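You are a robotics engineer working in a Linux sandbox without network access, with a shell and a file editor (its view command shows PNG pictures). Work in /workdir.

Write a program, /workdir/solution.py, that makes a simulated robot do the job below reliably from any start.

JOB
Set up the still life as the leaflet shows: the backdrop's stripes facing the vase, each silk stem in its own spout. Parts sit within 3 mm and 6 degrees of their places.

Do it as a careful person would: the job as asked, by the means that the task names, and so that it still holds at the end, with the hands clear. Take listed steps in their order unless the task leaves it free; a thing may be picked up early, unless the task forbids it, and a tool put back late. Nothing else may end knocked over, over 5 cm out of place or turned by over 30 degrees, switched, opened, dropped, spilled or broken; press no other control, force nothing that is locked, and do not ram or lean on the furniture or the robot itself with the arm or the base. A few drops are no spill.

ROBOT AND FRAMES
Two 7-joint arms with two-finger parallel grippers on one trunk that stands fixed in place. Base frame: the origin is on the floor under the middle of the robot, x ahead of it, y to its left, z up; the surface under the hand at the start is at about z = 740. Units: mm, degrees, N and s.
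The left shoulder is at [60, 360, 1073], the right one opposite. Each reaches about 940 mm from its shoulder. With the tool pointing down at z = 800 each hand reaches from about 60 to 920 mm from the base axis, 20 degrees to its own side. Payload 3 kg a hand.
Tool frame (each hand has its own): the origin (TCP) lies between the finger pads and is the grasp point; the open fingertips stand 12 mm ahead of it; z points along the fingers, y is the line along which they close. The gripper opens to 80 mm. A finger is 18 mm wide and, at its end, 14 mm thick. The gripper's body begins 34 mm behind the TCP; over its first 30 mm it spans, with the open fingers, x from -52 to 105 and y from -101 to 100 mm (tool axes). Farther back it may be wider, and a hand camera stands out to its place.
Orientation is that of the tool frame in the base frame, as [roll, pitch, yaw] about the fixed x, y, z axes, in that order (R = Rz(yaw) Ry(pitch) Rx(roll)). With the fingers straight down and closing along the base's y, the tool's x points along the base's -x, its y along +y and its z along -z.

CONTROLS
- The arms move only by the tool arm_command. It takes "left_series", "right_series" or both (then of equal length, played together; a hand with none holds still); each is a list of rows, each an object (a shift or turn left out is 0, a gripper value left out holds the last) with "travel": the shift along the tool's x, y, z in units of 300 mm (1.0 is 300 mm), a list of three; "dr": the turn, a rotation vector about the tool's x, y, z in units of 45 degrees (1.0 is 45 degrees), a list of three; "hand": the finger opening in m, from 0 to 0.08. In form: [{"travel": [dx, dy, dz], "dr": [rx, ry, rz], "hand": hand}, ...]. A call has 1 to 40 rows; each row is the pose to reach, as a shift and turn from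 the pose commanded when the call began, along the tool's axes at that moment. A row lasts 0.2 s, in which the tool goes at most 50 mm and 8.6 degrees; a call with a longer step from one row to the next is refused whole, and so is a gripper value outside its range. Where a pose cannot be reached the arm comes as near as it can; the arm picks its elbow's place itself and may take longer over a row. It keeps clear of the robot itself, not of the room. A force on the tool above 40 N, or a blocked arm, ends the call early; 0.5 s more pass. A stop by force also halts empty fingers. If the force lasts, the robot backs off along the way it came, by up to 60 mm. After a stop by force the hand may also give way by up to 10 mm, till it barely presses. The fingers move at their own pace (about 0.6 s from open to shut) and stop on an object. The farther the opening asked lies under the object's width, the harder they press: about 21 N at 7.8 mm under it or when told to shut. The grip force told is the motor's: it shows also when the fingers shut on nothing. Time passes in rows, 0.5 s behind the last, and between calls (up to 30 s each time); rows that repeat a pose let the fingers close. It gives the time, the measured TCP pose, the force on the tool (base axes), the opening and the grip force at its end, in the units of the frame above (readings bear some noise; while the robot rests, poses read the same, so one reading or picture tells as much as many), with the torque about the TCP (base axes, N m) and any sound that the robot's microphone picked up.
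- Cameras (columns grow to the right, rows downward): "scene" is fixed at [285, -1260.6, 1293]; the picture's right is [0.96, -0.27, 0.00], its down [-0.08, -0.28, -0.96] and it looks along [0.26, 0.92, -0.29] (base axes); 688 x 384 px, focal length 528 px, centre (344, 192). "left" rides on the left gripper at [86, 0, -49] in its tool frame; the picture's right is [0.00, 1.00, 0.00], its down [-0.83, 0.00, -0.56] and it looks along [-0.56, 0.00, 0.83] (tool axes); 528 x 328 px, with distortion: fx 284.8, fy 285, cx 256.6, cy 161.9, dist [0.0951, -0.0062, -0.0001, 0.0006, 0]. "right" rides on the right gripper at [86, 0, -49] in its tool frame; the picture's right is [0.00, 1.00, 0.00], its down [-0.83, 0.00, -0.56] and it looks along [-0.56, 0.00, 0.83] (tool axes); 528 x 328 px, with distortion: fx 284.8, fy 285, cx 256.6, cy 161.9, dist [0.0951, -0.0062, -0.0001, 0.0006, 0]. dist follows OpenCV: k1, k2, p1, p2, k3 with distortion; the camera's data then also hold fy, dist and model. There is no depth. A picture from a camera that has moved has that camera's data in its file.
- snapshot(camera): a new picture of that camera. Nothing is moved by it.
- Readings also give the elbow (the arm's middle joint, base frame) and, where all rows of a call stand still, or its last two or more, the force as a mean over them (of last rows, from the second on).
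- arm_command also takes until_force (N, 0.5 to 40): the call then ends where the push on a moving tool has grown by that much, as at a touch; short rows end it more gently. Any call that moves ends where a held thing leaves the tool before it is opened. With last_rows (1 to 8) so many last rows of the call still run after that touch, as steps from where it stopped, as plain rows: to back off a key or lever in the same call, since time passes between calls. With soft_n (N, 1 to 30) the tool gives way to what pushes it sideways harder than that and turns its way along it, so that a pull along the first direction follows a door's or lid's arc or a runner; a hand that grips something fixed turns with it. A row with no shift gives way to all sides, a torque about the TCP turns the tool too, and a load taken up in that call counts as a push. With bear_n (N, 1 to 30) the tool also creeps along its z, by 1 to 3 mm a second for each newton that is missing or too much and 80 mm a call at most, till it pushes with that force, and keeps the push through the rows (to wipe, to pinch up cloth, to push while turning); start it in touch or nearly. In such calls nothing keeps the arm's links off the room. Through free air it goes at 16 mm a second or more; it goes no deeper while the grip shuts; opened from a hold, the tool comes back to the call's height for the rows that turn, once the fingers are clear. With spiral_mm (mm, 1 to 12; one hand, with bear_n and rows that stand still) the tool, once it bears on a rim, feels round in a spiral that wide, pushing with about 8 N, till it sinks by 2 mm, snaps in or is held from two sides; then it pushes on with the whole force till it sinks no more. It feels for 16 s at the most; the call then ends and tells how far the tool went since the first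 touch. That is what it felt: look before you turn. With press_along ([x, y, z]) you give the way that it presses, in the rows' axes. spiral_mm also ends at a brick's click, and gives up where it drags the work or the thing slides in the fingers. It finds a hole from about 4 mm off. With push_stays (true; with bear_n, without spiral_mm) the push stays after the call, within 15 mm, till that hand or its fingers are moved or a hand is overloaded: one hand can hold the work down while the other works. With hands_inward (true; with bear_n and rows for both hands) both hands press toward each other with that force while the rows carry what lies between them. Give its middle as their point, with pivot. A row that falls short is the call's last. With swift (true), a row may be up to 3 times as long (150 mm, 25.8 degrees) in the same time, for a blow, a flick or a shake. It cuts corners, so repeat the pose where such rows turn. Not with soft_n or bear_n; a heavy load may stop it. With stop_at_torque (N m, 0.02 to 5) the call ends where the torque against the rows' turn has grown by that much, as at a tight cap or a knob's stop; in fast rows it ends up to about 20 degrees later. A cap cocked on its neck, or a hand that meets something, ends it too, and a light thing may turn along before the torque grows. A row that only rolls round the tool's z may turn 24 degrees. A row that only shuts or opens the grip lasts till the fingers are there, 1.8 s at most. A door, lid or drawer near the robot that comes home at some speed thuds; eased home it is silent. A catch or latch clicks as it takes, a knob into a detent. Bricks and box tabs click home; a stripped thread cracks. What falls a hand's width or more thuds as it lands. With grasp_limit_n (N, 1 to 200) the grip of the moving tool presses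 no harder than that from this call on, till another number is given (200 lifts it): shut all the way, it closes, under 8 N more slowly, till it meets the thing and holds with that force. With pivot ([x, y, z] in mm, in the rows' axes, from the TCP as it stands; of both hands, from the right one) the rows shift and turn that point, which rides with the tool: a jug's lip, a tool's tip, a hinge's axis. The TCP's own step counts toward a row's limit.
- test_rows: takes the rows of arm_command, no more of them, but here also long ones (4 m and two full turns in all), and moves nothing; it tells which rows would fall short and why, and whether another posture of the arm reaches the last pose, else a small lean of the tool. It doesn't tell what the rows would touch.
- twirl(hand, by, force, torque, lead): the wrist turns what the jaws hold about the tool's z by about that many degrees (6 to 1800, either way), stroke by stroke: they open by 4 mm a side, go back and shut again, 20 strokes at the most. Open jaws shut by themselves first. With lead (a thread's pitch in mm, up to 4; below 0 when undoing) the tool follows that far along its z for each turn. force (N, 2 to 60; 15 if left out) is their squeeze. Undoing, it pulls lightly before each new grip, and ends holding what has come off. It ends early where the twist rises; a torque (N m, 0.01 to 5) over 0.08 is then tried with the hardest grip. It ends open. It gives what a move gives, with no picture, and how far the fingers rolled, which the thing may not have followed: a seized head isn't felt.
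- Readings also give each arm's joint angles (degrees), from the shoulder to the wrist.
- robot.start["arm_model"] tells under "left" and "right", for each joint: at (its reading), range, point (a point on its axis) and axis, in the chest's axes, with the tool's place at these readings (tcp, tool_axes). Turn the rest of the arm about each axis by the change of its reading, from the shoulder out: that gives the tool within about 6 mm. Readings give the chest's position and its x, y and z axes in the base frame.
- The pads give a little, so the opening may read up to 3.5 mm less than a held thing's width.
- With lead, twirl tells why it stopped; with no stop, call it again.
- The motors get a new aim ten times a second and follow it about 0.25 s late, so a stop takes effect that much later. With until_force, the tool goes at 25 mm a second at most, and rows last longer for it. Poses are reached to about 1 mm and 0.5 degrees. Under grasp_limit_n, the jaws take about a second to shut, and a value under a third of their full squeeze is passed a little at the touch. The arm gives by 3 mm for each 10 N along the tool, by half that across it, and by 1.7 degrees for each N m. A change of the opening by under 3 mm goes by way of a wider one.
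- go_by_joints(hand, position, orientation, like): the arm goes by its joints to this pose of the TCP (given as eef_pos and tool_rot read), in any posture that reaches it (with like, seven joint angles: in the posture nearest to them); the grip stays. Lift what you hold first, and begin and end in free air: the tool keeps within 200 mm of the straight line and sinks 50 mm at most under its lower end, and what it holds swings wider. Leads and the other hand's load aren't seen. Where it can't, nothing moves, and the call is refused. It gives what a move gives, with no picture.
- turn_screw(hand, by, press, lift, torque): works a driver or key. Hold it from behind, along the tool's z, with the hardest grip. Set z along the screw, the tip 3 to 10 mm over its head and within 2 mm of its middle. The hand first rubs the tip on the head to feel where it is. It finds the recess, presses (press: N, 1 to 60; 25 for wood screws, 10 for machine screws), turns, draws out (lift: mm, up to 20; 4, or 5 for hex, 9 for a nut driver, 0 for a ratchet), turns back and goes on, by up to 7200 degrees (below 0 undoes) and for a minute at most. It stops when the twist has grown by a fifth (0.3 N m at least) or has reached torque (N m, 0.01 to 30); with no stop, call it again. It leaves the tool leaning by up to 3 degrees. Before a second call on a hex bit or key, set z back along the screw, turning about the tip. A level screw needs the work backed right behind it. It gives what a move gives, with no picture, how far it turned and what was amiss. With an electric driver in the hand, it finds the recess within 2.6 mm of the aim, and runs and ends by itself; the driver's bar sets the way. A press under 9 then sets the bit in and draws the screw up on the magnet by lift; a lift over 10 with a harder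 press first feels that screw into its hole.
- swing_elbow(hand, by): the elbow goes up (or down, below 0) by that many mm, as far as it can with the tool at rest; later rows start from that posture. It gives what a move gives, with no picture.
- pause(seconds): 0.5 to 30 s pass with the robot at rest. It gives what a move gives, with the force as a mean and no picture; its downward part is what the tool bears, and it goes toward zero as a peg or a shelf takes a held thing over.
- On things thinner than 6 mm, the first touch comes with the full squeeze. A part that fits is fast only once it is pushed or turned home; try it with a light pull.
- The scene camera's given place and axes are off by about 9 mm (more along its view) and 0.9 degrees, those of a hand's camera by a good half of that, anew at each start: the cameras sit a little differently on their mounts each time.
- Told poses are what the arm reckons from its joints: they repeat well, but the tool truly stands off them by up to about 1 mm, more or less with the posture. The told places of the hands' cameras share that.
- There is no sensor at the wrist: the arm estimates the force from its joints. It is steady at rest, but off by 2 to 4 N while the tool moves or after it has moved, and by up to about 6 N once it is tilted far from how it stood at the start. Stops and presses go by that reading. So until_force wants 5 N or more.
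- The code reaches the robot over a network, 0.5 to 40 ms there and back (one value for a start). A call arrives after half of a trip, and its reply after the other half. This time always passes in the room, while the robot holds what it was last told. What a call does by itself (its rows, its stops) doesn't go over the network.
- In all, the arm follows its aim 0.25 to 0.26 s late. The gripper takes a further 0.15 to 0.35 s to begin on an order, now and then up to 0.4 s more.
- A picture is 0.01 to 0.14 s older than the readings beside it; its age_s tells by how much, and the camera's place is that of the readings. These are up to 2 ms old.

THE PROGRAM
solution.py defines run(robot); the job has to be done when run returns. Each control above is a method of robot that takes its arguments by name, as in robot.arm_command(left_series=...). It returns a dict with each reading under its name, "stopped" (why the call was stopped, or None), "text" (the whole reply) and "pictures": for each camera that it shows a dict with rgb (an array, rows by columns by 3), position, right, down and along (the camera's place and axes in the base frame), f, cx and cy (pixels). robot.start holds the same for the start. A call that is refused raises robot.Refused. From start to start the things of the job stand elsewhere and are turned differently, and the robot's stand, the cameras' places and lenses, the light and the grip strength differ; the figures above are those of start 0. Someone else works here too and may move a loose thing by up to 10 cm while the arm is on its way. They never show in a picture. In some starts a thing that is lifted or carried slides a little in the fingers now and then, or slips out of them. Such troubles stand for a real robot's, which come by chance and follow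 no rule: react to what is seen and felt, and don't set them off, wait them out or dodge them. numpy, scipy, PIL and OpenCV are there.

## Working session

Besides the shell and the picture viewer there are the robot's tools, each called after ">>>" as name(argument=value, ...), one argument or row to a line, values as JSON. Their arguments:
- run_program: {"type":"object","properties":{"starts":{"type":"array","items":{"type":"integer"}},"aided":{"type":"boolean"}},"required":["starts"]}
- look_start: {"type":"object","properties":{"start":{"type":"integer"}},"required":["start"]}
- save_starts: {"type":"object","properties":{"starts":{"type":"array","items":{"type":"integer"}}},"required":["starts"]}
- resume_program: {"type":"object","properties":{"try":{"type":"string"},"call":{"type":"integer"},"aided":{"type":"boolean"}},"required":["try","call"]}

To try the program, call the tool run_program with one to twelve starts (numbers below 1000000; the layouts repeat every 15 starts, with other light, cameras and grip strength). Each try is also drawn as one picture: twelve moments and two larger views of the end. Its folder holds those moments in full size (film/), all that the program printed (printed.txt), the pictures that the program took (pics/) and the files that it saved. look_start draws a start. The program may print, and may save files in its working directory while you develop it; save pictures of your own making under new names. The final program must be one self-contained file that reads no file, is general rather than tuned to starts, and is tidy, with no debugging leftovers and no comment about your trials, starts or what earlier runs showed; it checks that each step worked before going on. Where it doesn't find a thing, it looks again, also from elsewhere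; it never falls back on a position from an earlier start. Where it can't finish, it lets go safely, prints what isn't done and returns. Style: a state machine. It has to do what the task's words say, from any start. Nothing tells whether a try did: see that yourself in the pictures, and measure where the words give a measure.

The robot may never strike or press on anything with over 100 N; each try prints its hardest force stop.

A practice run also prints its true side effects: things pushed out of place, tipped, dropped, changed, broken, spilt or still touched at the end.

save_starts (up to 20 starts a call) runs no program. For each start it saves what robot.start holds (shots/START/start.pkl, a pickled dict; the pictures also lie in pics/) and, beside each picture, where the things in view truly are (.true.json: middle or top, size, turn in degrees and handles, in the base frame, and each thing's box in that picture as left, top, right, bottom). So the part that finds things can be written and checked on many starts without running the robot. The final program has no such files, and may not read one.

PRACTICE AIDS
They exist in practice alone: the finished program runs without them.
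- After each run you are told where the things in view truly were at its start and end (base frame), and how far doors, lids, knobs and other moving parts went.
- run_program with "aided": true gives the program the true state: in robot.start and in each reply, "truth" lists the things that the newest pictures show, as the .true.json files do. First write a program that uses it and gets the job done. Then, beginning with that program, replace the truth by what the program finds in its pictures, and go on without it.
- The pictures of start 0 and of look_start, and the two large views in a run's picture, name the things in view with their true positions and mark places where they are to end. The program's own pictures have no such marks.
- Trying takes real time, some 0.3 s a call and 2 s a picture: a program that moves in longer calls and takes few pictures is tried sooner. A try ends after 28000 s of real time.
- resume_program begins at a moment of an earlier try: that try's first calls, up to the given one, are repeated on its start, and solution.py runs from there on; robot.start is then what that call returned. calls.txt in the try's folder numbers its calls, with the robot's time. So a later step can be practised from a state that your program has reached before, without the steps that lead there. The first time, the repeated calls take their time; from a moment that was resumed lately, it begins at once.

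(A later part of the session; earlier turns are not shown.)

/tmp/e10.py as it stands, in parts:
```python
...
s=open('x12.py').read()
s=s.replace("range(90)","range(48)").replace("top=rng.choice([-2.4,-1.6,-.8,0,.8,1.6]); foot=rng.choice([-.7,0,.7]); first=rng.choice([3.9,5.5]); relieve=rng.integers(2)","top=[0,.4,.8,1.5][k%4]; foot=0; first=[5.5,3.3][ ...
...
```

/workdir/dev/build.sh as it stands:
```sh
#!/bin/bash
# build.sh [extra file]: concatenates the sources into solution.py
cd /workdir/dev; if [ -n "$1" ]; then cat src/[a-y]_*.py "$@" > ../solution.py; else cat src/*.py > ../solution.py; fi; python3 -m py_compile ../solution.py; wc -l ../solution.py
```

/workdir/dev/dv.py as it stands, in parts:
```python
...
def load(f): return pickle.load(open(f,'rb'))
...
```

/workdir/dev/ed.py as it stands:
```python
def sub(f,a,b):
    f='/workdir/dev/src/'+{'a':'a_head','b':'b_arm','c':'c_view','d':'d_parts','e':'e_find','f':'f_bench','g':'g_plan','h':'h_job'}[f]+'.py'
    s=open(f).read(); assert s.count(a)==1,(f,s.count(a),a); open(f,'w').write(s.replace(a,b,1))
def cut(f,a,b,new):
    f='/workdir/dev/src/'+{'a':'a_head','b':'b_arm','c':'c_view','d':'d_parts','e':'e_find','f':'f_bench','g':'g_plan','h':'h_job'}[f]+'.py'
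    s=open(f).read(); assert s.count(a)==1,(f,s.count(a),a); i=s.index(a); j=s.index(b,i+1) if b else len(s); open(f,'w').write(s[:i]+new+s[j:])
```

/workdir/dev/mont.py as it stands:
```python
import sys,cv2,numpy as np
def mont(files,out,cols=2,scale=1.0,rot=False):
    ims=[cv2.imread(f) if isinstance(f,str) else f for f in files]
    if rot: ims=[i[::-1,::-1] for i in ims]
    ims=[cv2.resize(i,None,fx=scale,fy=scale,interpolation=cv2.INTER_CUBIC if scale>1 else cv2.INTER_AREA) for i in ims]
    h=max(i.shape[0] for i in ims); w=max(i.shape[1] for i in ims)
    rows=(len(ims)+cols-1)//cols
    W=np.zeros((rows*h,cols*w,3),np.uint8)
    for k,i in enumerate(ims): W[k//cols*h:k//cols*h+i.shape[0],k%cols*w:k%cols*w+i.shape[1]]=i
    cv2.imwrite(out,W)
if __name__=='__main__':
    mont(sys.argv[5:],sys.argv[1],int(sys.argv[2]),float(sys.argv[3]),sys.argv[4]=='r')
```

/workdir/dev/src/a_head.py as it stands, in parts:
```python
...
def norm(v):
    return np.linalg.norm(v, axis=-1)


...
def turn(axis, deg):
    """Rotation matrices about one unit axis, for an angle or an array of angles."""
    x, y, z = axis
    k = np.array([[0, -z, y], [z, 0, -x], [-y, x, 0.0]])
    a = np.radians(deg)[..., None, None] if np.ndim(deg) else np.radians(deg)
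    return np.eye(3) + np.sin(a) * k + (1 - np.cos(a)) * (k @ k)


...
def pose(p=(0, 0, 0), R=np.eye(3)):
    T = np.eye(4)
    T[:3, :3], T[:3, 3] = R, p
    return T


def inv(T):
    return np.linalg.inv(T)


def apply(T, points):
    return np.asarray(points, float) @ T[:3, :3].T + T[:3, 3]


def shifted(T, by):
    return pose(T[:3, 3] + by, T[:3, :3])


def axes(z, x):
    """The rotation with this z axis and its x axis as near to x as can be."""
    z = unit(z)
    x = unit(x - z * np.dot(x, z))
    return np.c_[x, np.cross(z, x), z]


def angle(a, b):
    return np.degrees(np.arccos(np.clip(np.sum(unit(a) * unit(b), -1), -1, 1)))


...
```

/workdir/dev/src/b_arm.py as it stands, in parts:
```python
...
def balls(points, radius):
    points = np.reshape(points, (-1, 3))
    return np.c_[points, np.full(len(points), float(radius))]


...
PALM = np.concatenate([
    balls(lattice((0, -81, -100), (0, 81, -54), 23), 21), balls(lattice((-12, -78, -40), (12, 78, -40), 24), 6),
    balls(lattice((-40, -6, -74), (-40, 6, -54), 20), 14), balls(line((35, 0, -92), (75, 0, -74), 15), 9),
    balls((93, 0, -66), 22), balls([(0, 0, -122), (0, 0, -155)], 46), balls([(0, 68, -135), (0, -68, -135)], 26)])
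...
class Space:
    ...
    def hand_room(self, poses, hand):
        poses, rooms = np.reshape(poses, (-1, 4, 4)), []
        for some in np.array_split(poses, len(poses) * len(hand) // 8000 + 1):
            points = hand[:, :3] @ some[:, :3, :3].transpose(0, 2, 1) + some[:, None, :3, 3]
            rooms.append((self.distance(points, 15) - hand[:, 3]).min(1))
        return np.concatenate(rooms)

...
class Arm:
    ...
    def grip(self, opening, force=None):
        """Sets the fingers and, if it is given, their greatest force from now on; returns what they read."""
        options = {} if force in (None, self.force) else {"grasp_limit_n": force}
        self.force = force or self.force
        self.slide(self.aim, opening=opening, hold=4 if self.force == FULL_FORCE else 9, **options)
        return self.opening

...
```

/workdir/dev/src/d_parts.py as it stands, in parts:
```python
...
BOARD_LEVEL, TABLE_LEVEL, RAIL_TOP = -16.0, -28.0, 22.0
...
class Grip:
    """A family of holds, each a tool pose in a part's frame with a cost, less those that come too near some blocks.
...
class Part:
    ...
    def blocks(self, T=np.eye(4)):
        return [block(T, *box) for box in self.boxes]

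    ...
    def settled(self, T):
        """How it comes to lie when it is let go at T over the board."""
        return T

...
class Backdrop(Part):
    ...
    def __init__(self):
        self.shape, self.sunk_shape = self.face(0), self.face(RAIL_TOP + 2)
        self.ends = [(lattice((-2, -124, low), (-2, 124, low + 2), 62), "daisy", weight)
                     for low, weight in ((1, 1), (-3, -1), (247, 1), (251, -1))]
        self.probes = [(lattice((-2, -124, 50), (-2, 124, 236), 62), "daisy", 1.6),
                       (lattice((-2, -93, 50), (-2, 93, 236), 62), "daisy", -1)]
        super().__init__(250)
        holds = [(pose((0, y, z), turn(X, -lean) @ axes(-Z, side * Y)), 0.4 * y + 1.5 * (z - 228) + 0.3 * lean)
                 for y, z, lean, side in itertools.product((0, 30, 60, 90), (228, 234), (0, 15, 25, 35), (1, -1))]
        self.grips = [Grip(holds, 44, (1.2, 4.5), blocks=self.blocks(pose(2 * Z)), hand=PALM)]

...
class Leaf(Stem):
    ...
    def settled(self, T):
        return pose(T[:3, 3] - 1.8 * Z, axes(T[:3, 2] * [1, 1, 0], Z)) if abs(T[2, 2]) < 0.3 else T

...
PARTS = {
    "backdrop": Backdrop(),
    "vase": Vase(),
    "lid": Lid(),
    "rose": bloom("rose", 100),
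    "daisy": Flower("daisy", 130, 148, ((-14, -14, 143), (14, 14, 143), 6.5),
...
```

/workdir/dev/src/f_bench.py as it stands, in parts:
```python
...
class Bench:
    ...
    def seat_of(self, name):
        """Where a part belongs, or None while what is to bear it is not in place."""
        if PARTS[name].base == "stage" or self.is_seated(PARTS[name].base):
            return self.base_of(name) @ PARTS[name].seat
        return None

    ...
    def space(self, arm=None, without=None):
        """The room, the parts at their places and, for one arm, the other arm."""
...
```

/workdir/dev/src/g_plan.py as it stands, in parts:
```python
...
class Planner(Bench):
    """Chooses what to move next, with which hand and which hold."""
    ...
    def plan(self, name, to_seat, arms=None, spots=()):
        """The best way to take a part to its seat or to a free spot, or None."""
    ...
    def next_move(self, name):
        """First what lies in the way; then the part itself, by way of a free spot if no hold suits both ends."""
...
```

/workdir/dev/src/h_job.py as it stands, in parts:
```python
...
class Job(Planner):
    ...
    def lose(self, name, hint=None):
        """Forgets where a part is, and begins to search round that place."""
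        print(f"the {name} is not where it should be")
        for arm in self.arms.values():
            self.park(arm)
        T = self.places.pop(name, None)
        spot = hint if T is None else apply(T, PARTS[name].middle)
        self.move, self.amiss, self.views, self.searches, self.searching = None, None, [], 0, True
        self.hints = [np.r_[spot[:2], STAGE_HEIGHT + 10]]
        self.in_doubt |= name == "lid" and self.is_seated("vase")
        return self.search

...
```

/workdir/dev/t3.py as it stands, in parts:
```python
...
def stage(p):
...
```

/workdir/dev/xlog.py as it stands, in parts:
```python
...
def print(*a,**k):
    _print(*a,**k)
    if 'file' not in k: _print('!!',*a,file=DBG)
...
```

```bash
cd /workdir/dev; cat t58.py; python3 t58.py '03[45]' sprig fern 2>&1 | cut -c1-200 | head -80
```

```text
import re,glob,sys
for run in sorted(glob.glob('/workdir/runs/'+sys.argv[1]+'_*')):
    L=open(run+'/debug.txt').read().split('\n'); out={}
    for k,l in enumerate(L):
        m=re.match(r'  \. place (\w+) .*\[ *([\d.]+) +([\d.]+) *\]$',l)
        if m and m[1] in sys.argv[2:] and float(m[2])<12 and 'true' in L[k+1]:
            t=re.search(r'\[(.*)\] (\S+) (\S+)',L[k+1]); c=[float(x) for x in t[1].split()]
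            y=re.search(r'y\[(.*?)\]',l)[1].split(); z=re.search(r'z\[(.*?)\]',l)[1].split(); import math
            yaw=math.degrees(math.atan(-float(y[0])/float(y[1]))); ty=(float(t[2]))%180-90
            out.setdefault(m[1],[]).append(f"{m[2]}/{m[3]}{'*' if 'SEATED' in l else ''}"+(f"({yaw:+.0f}|{ty:+.0f})" if m[1]!='backdrop' else f"({c[0]-58:+.1f})"))
    print(run[-3:],*[k[0]+': '+' '.join(v) for k,v in out.items()],sep='  ')
289  s: 2.1/6.6(+5|+4)  f: 2./3.6*(-4|-2)
327  s: 2.3/4.6*(-3|-3)  f: 2.3/4.3*(-4|-3)
354  s: 1.6/3.7*(+1|+0)  f: 1.8/5.3*(-5|-6)
369  s: 1.7/3.9*(+1|-1) 2.1/4.6*(+2|+1)  f: 1.8/6.8(-7|-8)
384
399  s: 1.9/4.2*(+1|+0) 2.4/4.7*(+3|+1)  f: 1.3/4.5*(-2|-4)
300  s: 1.7/4.6*(-2|-2) 2.4/5.1*(+2|+0)  f: 1.9/4.4*(-0|+2)
301  s: 1.1/4.2*(+1|+0) 2.1/7.2*(+6|+5)  f: 2.3/4.9*(-4|-2) 1.7/5.*(-6|-2)
302  s: 1.6/4.5*(-3|-4)  f: 1.6/4.*(-0|+2) 2.7/4.3*(-2|+2)
303  s: 1.8/4.5*(-1|-11) 2.4/4.5*(+2|+0)  f: 1.6/4.5*(+4|+7)
305  s: 1.9/4.3*(-1|-2)  f: 1.8/4.3*(-0|+1)
306  s: 1.7/5.*(+4|+1)  f: 2./4.2*(+1|+3)
307  s: 1.9/4.7*(+7|+14) 1.3/4.7*(+7|+7) 2.2/4.7*(+7|+7)  f: 2.3/4.1*(+3|+5) 2./4.2*(+2|+4)
308  s: 2.3/4.3*(-1|-2)  f: 1.8/3.8*(+1|+3)
310  s: 2.1/5.9*(+7|+6) 2.1/5.6*(+5|+7)  f: 2.1/4.4*(+1|+2)
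311  s: 2.2/3.9*(+1|-2)  f: 2./4.3*(+2|+3)
313  s: 2./4.7*(+4|+3) 2.8/5.1*(+2|+4)  f: 1.8/4.4*(+3|+4)
314  s: 2.4/5.*(+2|+2)  f: 2.4/4.5*(-2|-1)
```

```bash
cd /workdir/runs; ls -d 0*_start* | cut -c1-3 | uniq -c | awk '{printf "%s:%s ",$2,$1}'; echo; for r in 019 027 028 031 033 034 035 036; do for d in ${r}_*; do s=$(grep -v "^stage\|still life is set" $d/printed.txt | cut -c1-60 | uniq -c | sed 's/^ *//; s/ is not where it should be/?/; s/the //g' | head -7 | tr '\n' ';'); [ -n "$s" ] && echo "$d L$(( $(echo $d | sed 's/.*start//') % 15 )) $s" | cut -c1-260; done; done
```

```text
002:1 003:1 004:1 005:1 006:1 007:1 008:1 009:1 010:3 011:12 012:1 013:2 014:1 015:1 016:6 017:1 018:1 019:12 020:1 021:1 022:1 023:1 024:1 025:1 026:1 027:12 028:12 029:4 030:4 031:12 032:1 033:12 034:6 035:12 036:12 037:1 
019_start225 L0 1 vase?;13 grasp: fingers read 0.0 mm on sprig;1 Not in place: sprig, fern;
019_start226 L1 14 sprig?;1 Not in place: sprig, fern;
019_start228 L3 1 vase?;1 Not in place: vase, lid, rose, daisy, poppy, sprig, fern;
019_start229 L4 1 carry: right arm was stopped on its way: stopped (right ;13 grasp: fingers read 0.0 mm on sprig;1 Not in place: sprig, fern;
019_start231 L6 1 insert: daisy does not go in;1 insert: sprig does not go in;
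019_start232 L7 1 carry: left arm was stopped on its way: stopped (left ha;1 poppy?;1 carry: right arm was stopped on its way: stopped (right ;13 grasp: fingers read 0.0 mm on sprig;1 Not in place: sprig, fern;
019_start233 L8 5 sprig?;
019_start235 L10 1 align: sprig does not come in line;4 grasp: fingers read 0.0 mm on sprig;1 sprig?;1 Not in place: sprig, fern;
019_start236 L11 1 poppy?;1 lid?;1 sprig?;12 grasp: fingers read 0.0 mm on sprig;1 Not in place: sprig, fern;
019_start238 L13 1 lid?;1 sprig?;1 Traceback (most recent call last):;1   File "solution.py", line 2136, in run;1     try: j.run();1          ~~~~~^^;1   File "solution.py", line 1762, in run;
019_start239 L14 1 vase?;1 Not in place: vase, lid, rose, daisy, poppy, sprig, fern;
027_start240 L0 1 Traceback (most recent call last):;1   File "solution.py", line 2184, in run;1     try: j.run();1          ~~~~~^^;1   File "solution.py", line 1790, in run;1     state = state();1   File "solution.py", line 2171, in g;
027_start241 L1 1 vase?;1 Not in place: vase, lid, rose, daisy, poppy, sprig, fern;
027_start242 L2 1 vase?;1 sprig?;1 fern?;1 Not in place: fern;
027_start243 L3 1 carry: left arm was stopped on its way: stopped (left ha;1 poppy?;1 fern?;1 insert: fern does not go in;1 align: lid is not to be seen at its place;1 align: fern does not come in line;1 fern?;
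027_start244 L4 1 carry: left arm was stopped on its way: stopped (left ha;1 poppy?;1 vase?;1 Not in place: vase, lid, rose, daisy, poppy, sprig, fern;
027_start245 L5 1 vase?;1 Not in place: vase, lid, rose, daisy, poppy, sprig, fern;
027_start246 L6 4 align: sprig does not come in line;
027_start247 L7 1 vase?;2 align: daisy does not come in line;1 vase?;1 Not in place: vase, lid, rose, daisy, poppy, sprig, fern;
027_start248 L8 1 grasp: hand meets something on its way to lid;1 Traceback (most recent call last):;1   File "solution.py", line 2184, in run;1     try: j.run();1          ~~~~~^^;1   File "solution.py", line 1790, in run;1     state = state();
027_start250 L10 1 align: sprig does not come in line;3 align: lid is not to be seen at its place;1 Traceback (most recent call last):;1   File "solution.py", line 2184, in run;1     try: j.run();1          ~~~~~^^;1   File "solution.py", line 1790, in run;
027_start252 L12 1 Traceback (most recent call last):;1   File "solution.py", line 2184, in run;1     try: j.run();1          ~~~~~^^;1   File "solution.py", line 1790, in run;1     state = state();1   File "solution.py", line 2171, in g;
027_start254 L14 1 Traceback (most recent call last):;1   File "solution.py", line 2184, in run;1     try: j.run();1          ~~~~~^^;1   File "solution.py", line 1790, in run;1     state = state();1   File "solution.py", line 2171, in g;
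028_start255 L0 1 insert: rose does not go in;
028_start256 L1 1 vase?;
028_start257 L2 1 carry: right arm was stopped on its way: stopped (right ;1 daisy?;1 align: daisy is not to be made out in hand;
028_start262 L7 1 vase?;
028_start263 L8 1 carry: right arm was stopped on its way: stopped (right ;1 lid?;
028_start265 L10 1 align: rose does not come in line;
028_start266 L11 1 poppy?;
031_start264 L9 1 grasp: fingers read 0.0 mm on rose;4 choose: there is no way to take rose;1 rose?;6 choose: there is no way to take rose;1 Not in place: rose, daisy, poppy, sprig, fern;
031_start267 L12 14 choose: there is no way to take daisy;1 Not in place: daisy, poppy, sprig, fern;
031_start269 L14 1 rose?;1 carry: right arm was stopped on its way: stopped (right ;1 rose?;2 align: rose does not come in line;1 align: rose is not to be made out in hand;1 rose?;3 align: sprig is not to be made out in hand;
031_start272 L2 1 vase?;1 align: lid is not to be seen at its place;1 align: daisy is not to be made out in hand;1 align: lid is not to be seen at its place;1 grasp: hand meets something on its way to daisy;1 daisy?;4 grasp: hand meets something on its way to 
031_start273 L3 1 vase?;
031_start275 L5 1 poppy?;
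031_start279 L9 1 fern?;1 rose?;11 choose: there is no way to take rose;1 Not in place: rose, daisy, poppy, sprig, fern;
033_start282 L12 1 poppy?;
033_start284 L14 1 rose?;1 align: daisy does not come in line;
033_start286 L1 1 examine: right arm was stopped on its way: stopped (righ;1 daisy?;1 daisy has turned in fingers;1 daisy?;
033_start288 L3 1 vase?;1 grasp: poppy does not come along: stopped in row 3 (left;
033_start294 L9 1 grasp: backdrop does not come along: stopped in row 6 (l;1 backdrop?;2 fern?;11 no way is found to take rose;1 Not in place: rose, daisy, poppy, sprig, fern;
033_start309 L9 13 no way is found to take backdrop;1 Not in place: backdrop, vase, lid, rose, daisy, poppy, sprig;
033_start312 L12 9 align: daisy is not to be made out in hand;1 insert: poppy does not go in;
033_start324 L9 1 fern?;6 align: fern is not to be made out in hand;1 align: lid is not to be seen at its place;10 align: fern is not to be made out in hand;1 align: left arm was stopped on its way: stopped (right h;1 fern?;1 no way is found to take fern;
033_start339 L9 1 carry: left arm was stopped on its way: stopped (left ha;1 backdrop?;12 no way is found to take backdrop;1 Not in place: backdrop, vase, lid, rose, daisy, poppy, sprig;
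034_start289 L4 1 rose has turned in fingers;1 rose?;1 insert: poppy does not go in;
034_start327 L12 1 poppy?;
034_start354 L9 1 fern?;
034_start369 L9 1 fern?;1 align: poppy does not come in line;
034_start384 L9 1 fern?;1 grasp: rose does not come along: stopped in row 6 (left ;1 carry: rose has slipped out;1 rose?;1 no way is found to take rose;1 rose?;1 no way is found to take rose;
034_start399 L9 1 grasp: backdrop does not come along: stopped in row 6 (l;1 backdrop?;1 no way is found to take rose;1 fern?;1 grasp: rose does not come along: None;1 rose?;
035_start300 L0 1 insert: fern does not go in;
035_start302 L2 1 poppy has turned in fingers;1 poppy?;1 examine: right arm was stopped on its way: stopped (righ;1 poppy?;
035_start305 L5 1 grasp: poppy does not come along: stopped in row 6 (righ;1 poppy?;1 insert: backdrop does not go in;1 align: daisy is not to be made out in hand;1 grasp: poppy does not come along: None;1 poppy?;
035_start306 L6 1 grasp: lid does not come along: None;1 lid?;
035_start307 L7 1 sprig?;
035_start308 L8 1 vase?;
035_start311 L11 1 poppy?;
036_start1005 L0 1 grasp: poppy does not come along: None;1 poppy?;
036_start1007 L2 1 vase?;
036_start1008 L3 1 poppy has turned in fingers;1 poppy?;1 fern?;
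036_start1009 L4 1 align: fern does not come in line;
036_start1010 L5 1 sprig?;
036_start1014 L9 1 lid?;1 fern?;
036_start1015 L10 1 lid?;3 align: daisy is not to be made out in hand;1 daisy?;
036_start1017 L12 1 poppy?;
```

```bash
cd /workdir/runs; grep -E "^(inspect_part|carry|recover|reconsider|finish)|!!|place rose|true silk rose|MOVED silk rose" 034_start384/debug.txt | cut -c1-170 | head -60
```

```text
  . place rose [116.3  91.1 -14.2] z[0.21 0.97 0.05] y[-0.98  0.21  0.  ]  
  .    true silk rose [132.3 156.  -10. ] 166.0 87
inspect_part #67 t90 r104 cpu12 backdrop left seat c172 o44 hold[  0.  90. 234.] z[ 0.   -0.57 -0.82]
carry #82 t131 r129 cpu13 backdrop left seat c172 o44 hold[ -0.2  90.1 234.5] z[ 0.   -0.57 -0.82]
inspect_part #121 t182 r182 cpu18 vase right seat c53 o12 hold[ 0.  0. 84.] z[-0. -0. -1.]
carry #135 t206 r199 cpu18 vase right seat c53 o12 hold[ 0.1  0.8 84. ] z[ 0.  0. -1.]
inspect_part #165 t244 r235 cpu23 lid right seat c51 o21 hold[  0.6 -45.6  41.8] z[ 0.35  0.22 -0.91]
carry #181 t270 r255 cpu24 lid right seat c52 o21 hold[  0.6 -45.7  42. ] z[ 0.36  0.22 -0.91]
inspect_part #214 t315 r309 cpu29 fern left ASIDE c129 o11 hold[-0.7 -2.6 69.2] z[ 0.24  0.88 -0.41]
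carry #235 t347 r341 cpu30 fern left ASIDE c132 o11 hold[-1.3 -2.6 69.1] z[ 0.23  0.88 -0.41]
!! the fern is not where it should be
inspect_part #278 t410 r408 cpu34 rose left ASIDE c393 o52 hold[-17.8 -11.2 125.5] z[ 0.99  0.07 -0.14]
!! grasp: the rose does not come along: stopped in row 6 (left hand): the held thing left the tool; the commanded pose is now the measured one
recover #295 t444 r453 cpu35 
carry #296 t445 r454 cpu35 rose left ASIDE c404 o52 hold[-17.1 -11.  125.7] z[ 0.99  0.07 -0.14]
!! carry: the rose has slipped out
recover #300 t451 r462 cpu35 
!! the rose is not where it should be
  . place rose [123.3  26.1 -22.5] z[0.11 0.99 0.13] y[-0.99  0.11 -0.  ]  [190.6  82.6]
  .    true silk rose [134.3  94.  -15. ] 142.0 81
reconsider #358 t520 r545 cpu38 
!! no way is found to take the rose
!! the rose is not where it should be
  . place rose [130.1  25.1 -33. ] z[0.07 0.98 0.2 ] y[-1.    0.07 -0.01]  [202.3  78.6]
  .    true silk rose [134.3  94.  -15. ] 142.0 81
reconsider #413 t594 r620 cpu40 
!! no way is found to take the rose
!! the rose is not where it should be
  . place rose [131.3  26.5 -32.3] z[0.05 0.98 0.2 ] y[-1.    0.05 -0.  ]  [202.9  78.3]
  .    true silk rose [134.3  94.  -15. ] 142.0 81
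reconsider #530 t741 r757 cpu46 
!! no way is found to take the rose
!! the rose is not where it should be
  . place rose [124.6  23.8 -24.4] z[0.13 0.99 0.1 ] y[-0.99  0.13 -0.  ]  [192.5  84.5]
  .    true silk rose [134.3  94.  -15. ] 142.0 81
reconsider #563 t787 r798 cpu48 
!! no way is found to take the rose
!! the rose is not where it should be
  . place rose [125.6  26.2 -25.9] z[0.08 0.98 0.17] y[-1.    0.08 -0.  ]  [194.5  80.1]
  .    true silk rose [134.3  94.  -15. ] 142.0 81
reconsider #621 t861 r876 cpu51 
!! no way is found to take the rose
!! the rose is not where it should be
  . place rose [135.4  30.2 -38.3] z[-0.03  0.95  0.31] y[-1.   -0.03 -0.  ]  [210.4  71.8]
  .    true silk rose [134.3  94.  -15. ] 142.0 81
reconsider #708 t971 r1003 cpu55 
!! no way is found to take the rose
!! the rose is not where it should be
  . place rose [127.1  26.2 -27.5] z[0.06 0.98 0.19] y[-1.    0.06 -0.  ]  [196.6  78.9]
  .    true silk rose [134.3  94.  -15. ] 142.0 81
reconsider #829 t1122 r1184 cpu61 
!! no way is found to take the rose
!! the rose is not where it should be
  . place rose [124.6  27.4 -24.9] z[0.08 0.98 0.18] y[-1.    0.08  0.  ]  [193.3  79.8]
  .    true silk rose [134.3  94.  -15. ] 142.0 81
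reconsider #858 t1159 r1223 cpu63 
!! no way is found to take the rose
!! the rose is not where it should be
  . place rose [120.   31.  -17.9] z[0.03 0.97 0.24] y[-1.    0.03 -0.  ]  [185.9  76. ]
  .    true silk rose [134.3  94.  -15. ] 142.0 81
```

```bash
cd /workdir/dev; cat t10.py; python3 t10.py 9 2>&1 | cut -c1-200 | head -40
```

```text
from dv import *
import sys
class FakeRobot:
    def __init__(s,k): s.start=load(f'/workdir/shots/{k}/start.pkl')
NM={'rose':'silk rose','daisy':'silk daisy','poppy':'silk poppy'}
LAY=load('layouts.pkl')
for k in map(int,sys.argv[1:]) if sys.argv[1:] else range(15):
    b=Planner(FakeRobot(k)); b.stage,b.leaflet,P=LAY[k]; b.places=dict(P); b.searching=False; txt=[]
    if k==12:
        b.places['daisy']=b.stage@pose((4,274.6,-13),axes((.973,-.225,.052),-Z)); b.places['poppy']=b.stage@pose((-71,386,-28),axes((.10,-.14,.985),-X))
    for name in PARTS:
        for _ in range(7):
            t=time.time()
            m=b.next_move(name)
            if not m: txt.append(f'FAIL {name}'); b.places[name]=b.seat_of(name); break
            g=m.hold
            txt.append(f"{m.name}{'' if m.to_seat else '->ASIDE'} {m.arm.name[0]} {m.cost:.0f}"+(f" o{m.grip.opening} s{g[2,3]:.0f} b{-np.degrees(np.arcsin(g[2,2])):.0f}" if m.name in STEMS else '')+f" {time.time()-t:.0f}s")
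            b.places[m.name]=m.goal if m.to_seat else m.part.settled(m.goal); txt[-1]+="" if m.to_seat else str(apply(inv(b.stage)@m.goal,m.part.middle)[:2].round())
            if m.to_seat: break
    print(k,*txt,sep=' | ',flush=True)
9 | backdrop l 170 1s | vase r 57 0s | lid r 57 0s | fern->ASIDE l 124 o11 s69 b24 2s[-147.  -86.] | rose->ASIDE l 359 o52 s126 b8 0s[-101.  281.] | rose l 168 o11 s51 b-0 0s | daisy l 107 o11 s73 b10
```

```bash
cd /workdir/dev; python3 - <<'E'
from dv import *
LAY=load('layouts.pkl')
for k in range(15):
    S,L,P=LAY[k]; out=[]
    for n in ('vase','lid','rose','daisy','poppy'):
        T=inv(S)@P[n]; c=apply(T,PARTS[n].middle); out.append(f"{n[0]}({c[0]:.0f},{c[1]:.0f},{c[2]:.0f})")
    print(k,S[:2,3].round(),(inv(S)@L)[:2,3].round(),*out)
E
```

```text
0 [655. -25.] [ 205. -250.] v(-173,-51,26) l(-124,-310,9) r(-208,157,-10) d(-224,92,-15) p(171,152,-14)
1 [655. -74.] [ 222. -256.] v(20,-246,28) l(-193,-83,8) r(-181,161,-9) d(-205,118,-6) p(-47,-14,10)
2 [755.  25.] [ 200. -271.] v(15,-287,27) l(-212,-205,9) r(-169,-22,-4) d(-185,154,-9) p(-170,48,-10)
3 [655.  25.] [ 164. -271.] v(-2,-327,26) l(-166,-335,7) r(130,186,-11) d(-226,147,-14) p(-44,264,-2)
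4 [654.  75.] [ 149. -266.] v(-179,-191,28) l(-157,-319,10) r(-183,124,-11) d(34,421,-20) p(98,290,-9)
5 [706. -75.] [ 205. -259.] v(-204,-157,29) l(-237,-49,3) r(-124,76,-6) d(-219,82,-10) p(143,52,-9)
6 [604.  75.] [ 183. -249.] v(8,-368,29) l(-173,-319,9) r(40,296,52) d(-210,21,-9) p(-217,69,-10)
7 [655.  26.] [ 191. -249.] v(-149,-62,27) l(-91,-309,8) r(-127,105,-2) d(-134,294,58) p(165,135,-14)
8 [ 655. -125.] [ 199. -254.] v(88,-237,27) l(143,-99,-0) r(175,284,-16) d(-231,100,-16) p(-130,-17,3)
9 [754. -75.] [ 152. -269.] v(-131,-47,27) l(-32,-223,10) r(131,157,-10) d(-202,21,-6) p(-179,132,-5)
10 [ 655. -124.] [ 164. -238.] v(-32,-370,25) l(22,-271,8) r(-129,142,51) d(-161,-72,-4) p(-115,2,-4)
11 [705.  26.] [ 195. -217.] v(-217,-61,29) l(-125,-327,9) r(-142,162,-4) d(-208,254,-10) p(122,185,-7)Traceback (most recent call last):
  File "<stdin>", line 6, in <module>
KeyError: 'daisy'
```

```bash
cd /workdir/dev; cat > t63.py <<'E'
from dv import *
import sys
class FakeRobot:
    def __init__(s,k): s.start=load(f'/workdir/shots/{k}/start.pkl')
LAY=load('layouts.pkl')
def settle(b,name,xy,yaw):
    part=PARTS[name]; sp=b.space(without=name); best=None
    com=0.75*part.length*Z
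    for pitch in np.arange(-36,37,2.):
        R=turn(Z,yaw)@turn(Y,90-pitch); zs=np.arange(90,-30,-1.)
        Ts=np.array([b.stage@pose(np.r_[xy,z]-R@part.middle,R) for z in zs])
        room=sp.hand_room(Ts,part.balls[::2]); bad=np.nonzero(room<0)[0]
        if not len(bad) or bad[0]==0: continue
        T=Ts[bad[0]-1]; h=apply(T,com)[2]
        if best is None or h<best[0]: best=(h,T,pitch)
    return None if best is None or abs(best[2])>30 or best[0]>768+25 else best[1]
def layout(seed):
    r=np.random.default_rng(seed); b=Planner(FakeRobot(seed%15)); S0,L0,P0=LAY[0]; b.searching=False
    b.stage=pose((r.choice([605,655,705,755],p=[.1,.5,.2,.2]),r.choice([-125,-75,-25,25,75]),768))
    b.leaflet=b.stage@pose((r.uniform(150,220),r.uniform(-272,-220),TABLE_LEVEL))
    b.places={n:b.stage@inv(S0)@P0[n] for n in('backdrop','fern','sprig')}
    for n in('vase','lid'):
        while True:
            T=b.stage@pose((r.uniform(-205,100),r.uniform(-365,-45),BOARD_LEVEL),turn(Z,r.uniform(0,360)))
            if b.space().hand_room(shifted(T,14*Z),PARTS[n].balls)[0]>9 and norm(T[:2,3])<840: break
        b.places[n]=T
    for n in('rose','daisy','poppy'):
        while True:
            xy=np.array([r.uniform(-235,175),r.uniform(-75,425)])
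            if not 400<norm(b.stage[:2,3]+xy)<895 or (abs(xy)<[60,130]).all() and r.random()<.8: continue
            if r.random()<.07:
                T=b.stage@pose((*xy,BOARD_LEVEL+PARTS[n].length+1),turn(X,180))
                if b.space().hand_room(shifted(T,6*Z),PARTS[n].balls)[0]<3 or not(-210<xy[0]<110 and xy[1]<370): continue
            else: T=settle(b,n,xy,r.uniform(0,360))
            if T is not None: break
        b.places[n]=T
    return b
def play(b):
    txt=[]
    for name in PARTS:
        for _ in range(7):
            m=b.next_move(name)
            if not m:
                T=inv(b.stage)@b.places[name]
                txt.append(f'FAIL {name} c{apply(T,PARTS[name].middle).round()} z{T[:3,2].round(2)}'); b.places[name]=b.seat_of(name); break
            txt.append(f"{m.name[:2]}{'' if m.to_seat else '>A'}{m.arm.name[0]}{m.cost:.0f}"+('H' if m.grip.opening>50 else ''))
            b.places[m.name]=m.goal if m.to_seat else m.part.settled(m.goal)
            if m.to_seat: break
        else: txt.append('LOOP '+name)
    return txt
if __name__=='__main__':
    for seed in eval(sys.argv[1]):
        f=f'/tmp/lay{seed}.pkl'
        if os.path.exists(f): b=Planner(FakeRobot(seed%15)); b.searching=False; b.stage,b.leaflet,b.places=load(f)
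        else: b=layout(seed); pickle.dump((b.stage,b.leaflet,b.places),open(f,'wb'))
        t=time.time(); print(seed,b.stage[:2,3],*play(b),f'{time.time()-t:.0f}s',flush=True)
E
export OMP_NUM_THREADS=1; (timeout 560 python3 t63.py 'range(0,80,2)' > /tmp/a0 2>&1 & timeout 560 python3 t63.py 'range(1,80,2)' > /tmp/a1 2>&1; wait); cat /tmp/a0 /tmp/a1 | wc -l; cat /tmp/a0 /tmp/a1 | grep "FAIL\|LOOP\|H \|rror"
```

```text
80
10 [755. -75.] ro>Ar358H bal185 var70 lir57 ror92 dal92 po>Al314H por72 spr139 fel104 5s
26 [655. -25.] va>Ar40 da>Ar205H bal49 ro>Ar119 var48 lir51 ror92 dal142 pol184 spr162 fel92 4s
36 [655. -25.] ro>Al202H bal55 da>Ar93 var57 lir46 ror93 dal107 pol233 spr163 fel97 6s
72 [755.  25.] bal111 po>Ar59 var61 lir55 ro>Al218H ror100 dal134 por95 spr146 fel106 12s
78 [ 655. -125.] ro>Al261H bar67 var48 lir57 ror86 po>Ar91 dal135 por76 spr160 fel103 6s
5 [ 755. -125.] ro>Ar190H po>Ar72 FAIL backdrop c[-49. 340. 109.] z[0.   0.04 1.  ] var57 lir58 ror90 dal132 por90 spr139 fel99 7s
9 [755.  75.] bal84 var155 lir54 ro>Al182H ror117 dal81 por90 spr169 fel94 5s
17 [ 755. -125.] ro>Ar266H FAIL backdrop c[-49. 340. 109.] z[0.   0.04 1.  ] var56 lir45 ror102 po>Ar52 dal100 por87 spr142 fel96 5s
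23 [705. -25.] ro>Ar248H da>Al168 bal89 var60 lir52 ror99 dal73 por150 spr141 fel92 7s
27 [705. -75.] ro>Ar236H da>Ar115 po>Al380H bal106 var59 lir63 ror83 dal102 por123 spr153 fel104 5s
35 [655.  75.] ro>Al194H bal40 var77 lir52 rol108 po>Al122 dal87 por77 spr177 fel89 8s
47 [705. -25.] po>Ar268H bal92 var96 lir56 rol140 dal94 por74 spr138 fel90 8s
55 [755.  25.] bal109 var70 lir68 da>Ar80 rol132 dal118 po>Ar151H por78 spr155 fel104 10s
69 [655.  25.] da>Al121 bal47 var69 lir51 rol142 dal80 sp>Al76 po>Al193H por83 spr168 fel91 15s
75 [655. -75.] po>Al309H bal68 var56 lir49 da>Ar94 rol100 dal98 por100 spr156 fel95 5s
```

```bash
cd /workdir/dev; cat > t64.py <<'E'
from t63 import *
part=PARTS['backdrop']
def mk(ys,leans,zs=(228,234)):
    holds = [(pose((0, y, z), turn(X, -lean) @ axes(-Z, side * Y)), 0.4 * abs(y) + 1.5 * (z - 228) + 0.3 * abs(lean)) for y, z, lean, side in itertools.product(ys, zs, leans, (1, -1))]
    part.grips=[Grip(holds, 44, (1.2, 4.5), blocks=part.blocks(pose(2 * Z)), hand=PALM)]
for ys,leans in (((0,30,60,90),(0,15,25,35)),((0,30,60,90,110),(0,15,25,35)),((0,30,60,90,110),(0,15,25,35,50))):
    mk(ys,leans); out=[]
    for x,y in ((755,-125),(755,-75),(755,75),(755,125),(705,-125),(705,-175),(805,-25),(805,75),(555,-125),(555,125)):
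        b=Planner(FakeRobot(0)); S0,L0,P0=LAY[0]; b.searching=False; b.stage=pose((x,y,768)); b.leaflet=b.stage@inv(S0)@L0
        b.places={n:b.stage@inv(S0)@P0[n] for n in('backdrop','fern','sprig')}
        m=b.plan('backdrop',True); out.append(f'{x},{y}:'+(f'{m.arm.name[0]}{m.cost:.0f} y{m.hold[1,3]:.0f} l{angle(m.hold[:3,2],-Z):.0f}' if m else 'NONE'))
    print(*out,sep=' | ')
E
python3 t64.py
```

```text
755,-125:NONE | 755,-75:l182 y90 l35 | 755,75:l82 y60 l15 | 755,125:l80 y60 l0 | 705,-125:l116 y90 l25 | 705,-175:r59 y30 l0 | 805,-25:NONE | 805,75:NONE | 555,-125:r52 y0 l0 | 555,125:l36 y0 l0
755,-125:NONE | 755,-75:l155 y110 l35 | 755,75:l82 y60 l15 | 755,125:l80 y60 l0 | 705,-125:l114 y110 l15 | 705,-175:r59 y30 l0 | 805,-25:NONE | 805,75:NONE | 555,-125:r52 y0 l0 | 555,125:l36 y0 l0
755,-125:l181 y110 l50 | 755,-75:l155 y110 l35 | 755,75:l82 y60 l15 | 755,125:l80 y60 l0 | 705,-125:l114 y110 l15 | 705,-175:r59 y30 l0 | 805,-25:NONE | 805,75:NONE | 555,-125:r52 y0 l0 | 555,125:l36 y0 l0
```

```bash
cd /workdir/runs/016_start212; ls | head -30; grep -n -i "vase" debug.txt | cut -c1-180 | head -30; sed -n '135,150p' calls.txt
```

```text
calls.txt
debug.txt
film
film.png
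fits.pkl
pics
printed.txt
solution.py
state067.pkl
state135.pkl
state147.pkl
state175.pkl
state204.pkl
state233.pkl
state262.pkl
state285.pkl
state314.pkl
state340.pkl
state366.pkl
v000.pkl
v001.pkl
v002.pkl
v003.pkl
v004.pkl
v005.pkl
v006.pkl
v007.pkl
v008.pkl
v009.pkl
v010.pkl
25:  . place vase [  14.8 -288.6  -17. ] z[0.01 0.01 1.  ] y[-1.    0.04  0.01]  [291.4  87.8]
107:inspect_part #135 t211 r315 cpu21 vase right seat c42 o12 hold[ 0.  0. 84.] z[-0. -0. -1.]
110:  . fit#47 vase v[42, 43] sh0.74 met[206, 194] d[2.2 0.4 0.5] r[-1.1 -1.1  0. ] [  14.5 -286.3  -16.5] z[-0.01 -0.01  1.  ] y[-1.    0.04 -0.  ]
112:fetch #142 t220 r326 cpu22 vase right seat c42 o12 hold[ 0.  0. 84.] z[-0. -0. -1.]
115:  . fit#49 vase v[44] sh0.04 met[12] d[ 0.2  0.7 -0.1] r[-1.4  0.1  1.9] [  13.4 -287.1  -16.9] z[-0.02  0.    1.  ] y[-1.    0.   -0.02]
116:!! the vase is not where it should be
204:!! Not in place: vase, lid, rose, daisy, poppy, sprig, fern
135 210.6 s snapshot
136 214.0 s go_by_joints
137 215.2 s go_by_joints
138 216.2 s pause
139 216.3 s snapshot
140 219.3 s go_by_joints
141 220.3 s pause
142 220.3 s snapshot
143 222.8 s arm_command
144 225.6 s go_by_joints
145 226.6 s pause
146 226.6 s snapshot
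147 229.8 s go_by_joints
148 233.6 s go_by_joints
149 234.6 s pause
150 234.6 s snapshot
```

```bash
cd /workdir/dev; sed -n '116,135p' ../runs/016_start212/debug.txt | cut -c1-150; python3 - <<'E'
import cv2,numpy as np,pickle
ims=[]
for n in (44,45,46,47):
    d=pickle.load(open(f'/workdir/runs/016_start212/v{n:03}.pkl','rb')); ims.append(d['raw'][:,:,::-1].astype(np.uint8))
cv2.imwrite('/tmp/o.png',np.vstack([np.hstack(ims[:2]),np.hstack(ims[2:])]))
E
```

```text
!! the vase is not where it should be
search #147 t230 r335 cpu22 
choose #147 t230 r335 cpu22 
search #147 t230 r335 cpu22 
  . view 45 left az-43 el73 eye [ 23. 432. 387.]
  . view 46 left az-75 el62 eye [-103.  566.  356.]
  . view 47 left az13 el60 eye [-236.  247.  350.]
  . view 48 left az-4 el62 eye [-366.  125.  358.]
  . view 49 left az-23 el52 eye [-109.  291.  322.]
  . view 50 right az12 el52 eye [-108.  -50.  360.]
  . view 51 right az16 el70 eye [ -57. -302.  369.]
  . view 52 right az12 el59 eye [-330. -343.  339.]
  . view 53 right az1 el69 eye [-257.    4.  368.]
choose #175 t266 r380 cpu25 
search #175 t266 r380 cpu25 
  . view 54 left az-47 el77 eye [-25. 420. 394.]
  . view 55 left az-69 el68 eye [-98. 566. 375.]
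  . view 56 left az7 el57 eye [-264.  243.  340.]
  . view 57 left az-29 el73 eye [-237.  196.  386.]
  . view 58 left az-6 el59 eye [-38. 213. 346.]
```

View /tmp/o.png

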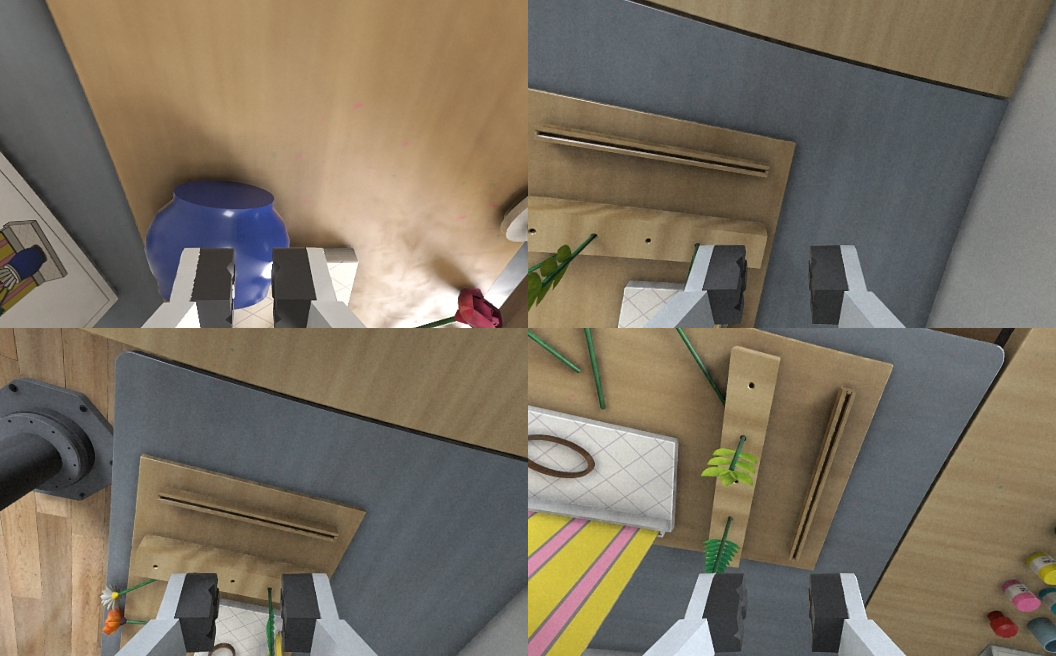

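```bash
cd /workdir/dev; python3 - <<'E'
from ed import *
sub('d','''        holds = [(pose((0, y, z), turn(X, -lean) @ axes(-Z, side * Y)), 0.4 * y + 1.5 * (z - 228) + 0.3 * lean)
                 for y, z, lean, side in itertools.product((0, 30, 60, 90), (228, 234), (0, 15, 25, 35), (1, -1))]
''','''        ways = [*itertools.product((0, 30, 60, 90), (0, 15, 25, 35), (0,)), (110, 35, 50), (110, 50, 50)]
        holds = [(pose((0, y, z), turn(X, -lean) @ axes(-Z, side * Y)), 0.4 * y + 1.5 * (z - 228) + 0.3 * lean + extra)
                 for (y, lean, extra), z, side in itertools.product(ways, (228, 234), (1, -1))]
''')
E
cat > t65.py <<'E'
from t63 import *
part=PARTS['lid']; r=np.random.default_rng(0)
pts=np.concatenate(part.shape.pieces)
for tilt in (100,110,114,117,120,125): 
    p=pts@turn(Y,tilt).T; print(tilt,-p[:,2].min().round(1),(turn(Y,tilt)@[0,0,14])[2]-p[:,2].min().round(1))
R0=turn(Y,117); h=-(pts@R0.T)[:,2].min(); print('middle height',h+(R0@part.middle)[2])
for k in range(30):
    b=Planner(FakeRobot(k%15)); b.stage,b.leaflet,P=LAY[k%15]; b.places=dict(P); b.searching=False
    b.places['backdrop']=b.seat_of('backdrop'); b.places['vase']=b.seat_of('vase'); del b.places['lid']
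    while True:
        T=b.stage@pose((r.uniform(-190,80),r.uniform(-340,-45),BOARD_LEVEL+h),turn(Z,r.uniform(0,360))@R0)
        if b.space().hand_room(shifted(T,14*Z),part.balls)[0]>6: break
    b.places['lid']=T; m=b.next_move('lid')
    print(k,(inv(b.stage)@T)[:2,3].round(),m and f'{m.name} {m.to_seat} {m.arm.name} {m.cost:.0f} hold{m.hold[:3,3].round()} z{m.hold[:3,2].round(2)} tool{(m.start@m.hold)[:3,2].round(2)}')
E
python3 t65.py
```

```text
100 25.4 22.968925512662974
110 26.6 21.811717993440638
114 26.8 21.1056869969388
117 26.9 20.544133003646344
120 28.8 21.800000000000004
125 31.8 23.769929891085354
middle height 16.491243868508157
0 [ -18. -260.] None
1 [-186. -100.] None
2 [  41. -330.] None
3 [-143.  -85.] None
4 [-109. -215.] None
5 [-156. -142.] None
6 [ -24. -227.] None
7 [  -4. -225.] None
8 [ -30. -240.] None
9 [  50. -273.] None
10 [-167.  -94.] None
11 [ -99. -296.] None
12 [  25. -272.] None
13 [ -81. -281.] None
14 [ -33. -252.] None
15 [-136.  -62.] None
16 [-162. -154.] None
17 [  66. -204.] None
18 [ -56. -184.] None
19 [  62. -306.] None
20 [-150.  -53.] None
21 [  32. -198.] None
22 [ -44. -209.] None
23 [-179. -124.] None
24 [-182. -128.] None
25 [  15. -189.] None
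26 [-172.  -92.] None
27 [ -97. -213.] None
28 [ -38. -264.] None
29 [  50. -273.] None
```

```bash
cd /workdir/dev; ./build.sh xlog.py; ls resume.txt 2>/dev/null
```

```text
2409 ../solution.py
```

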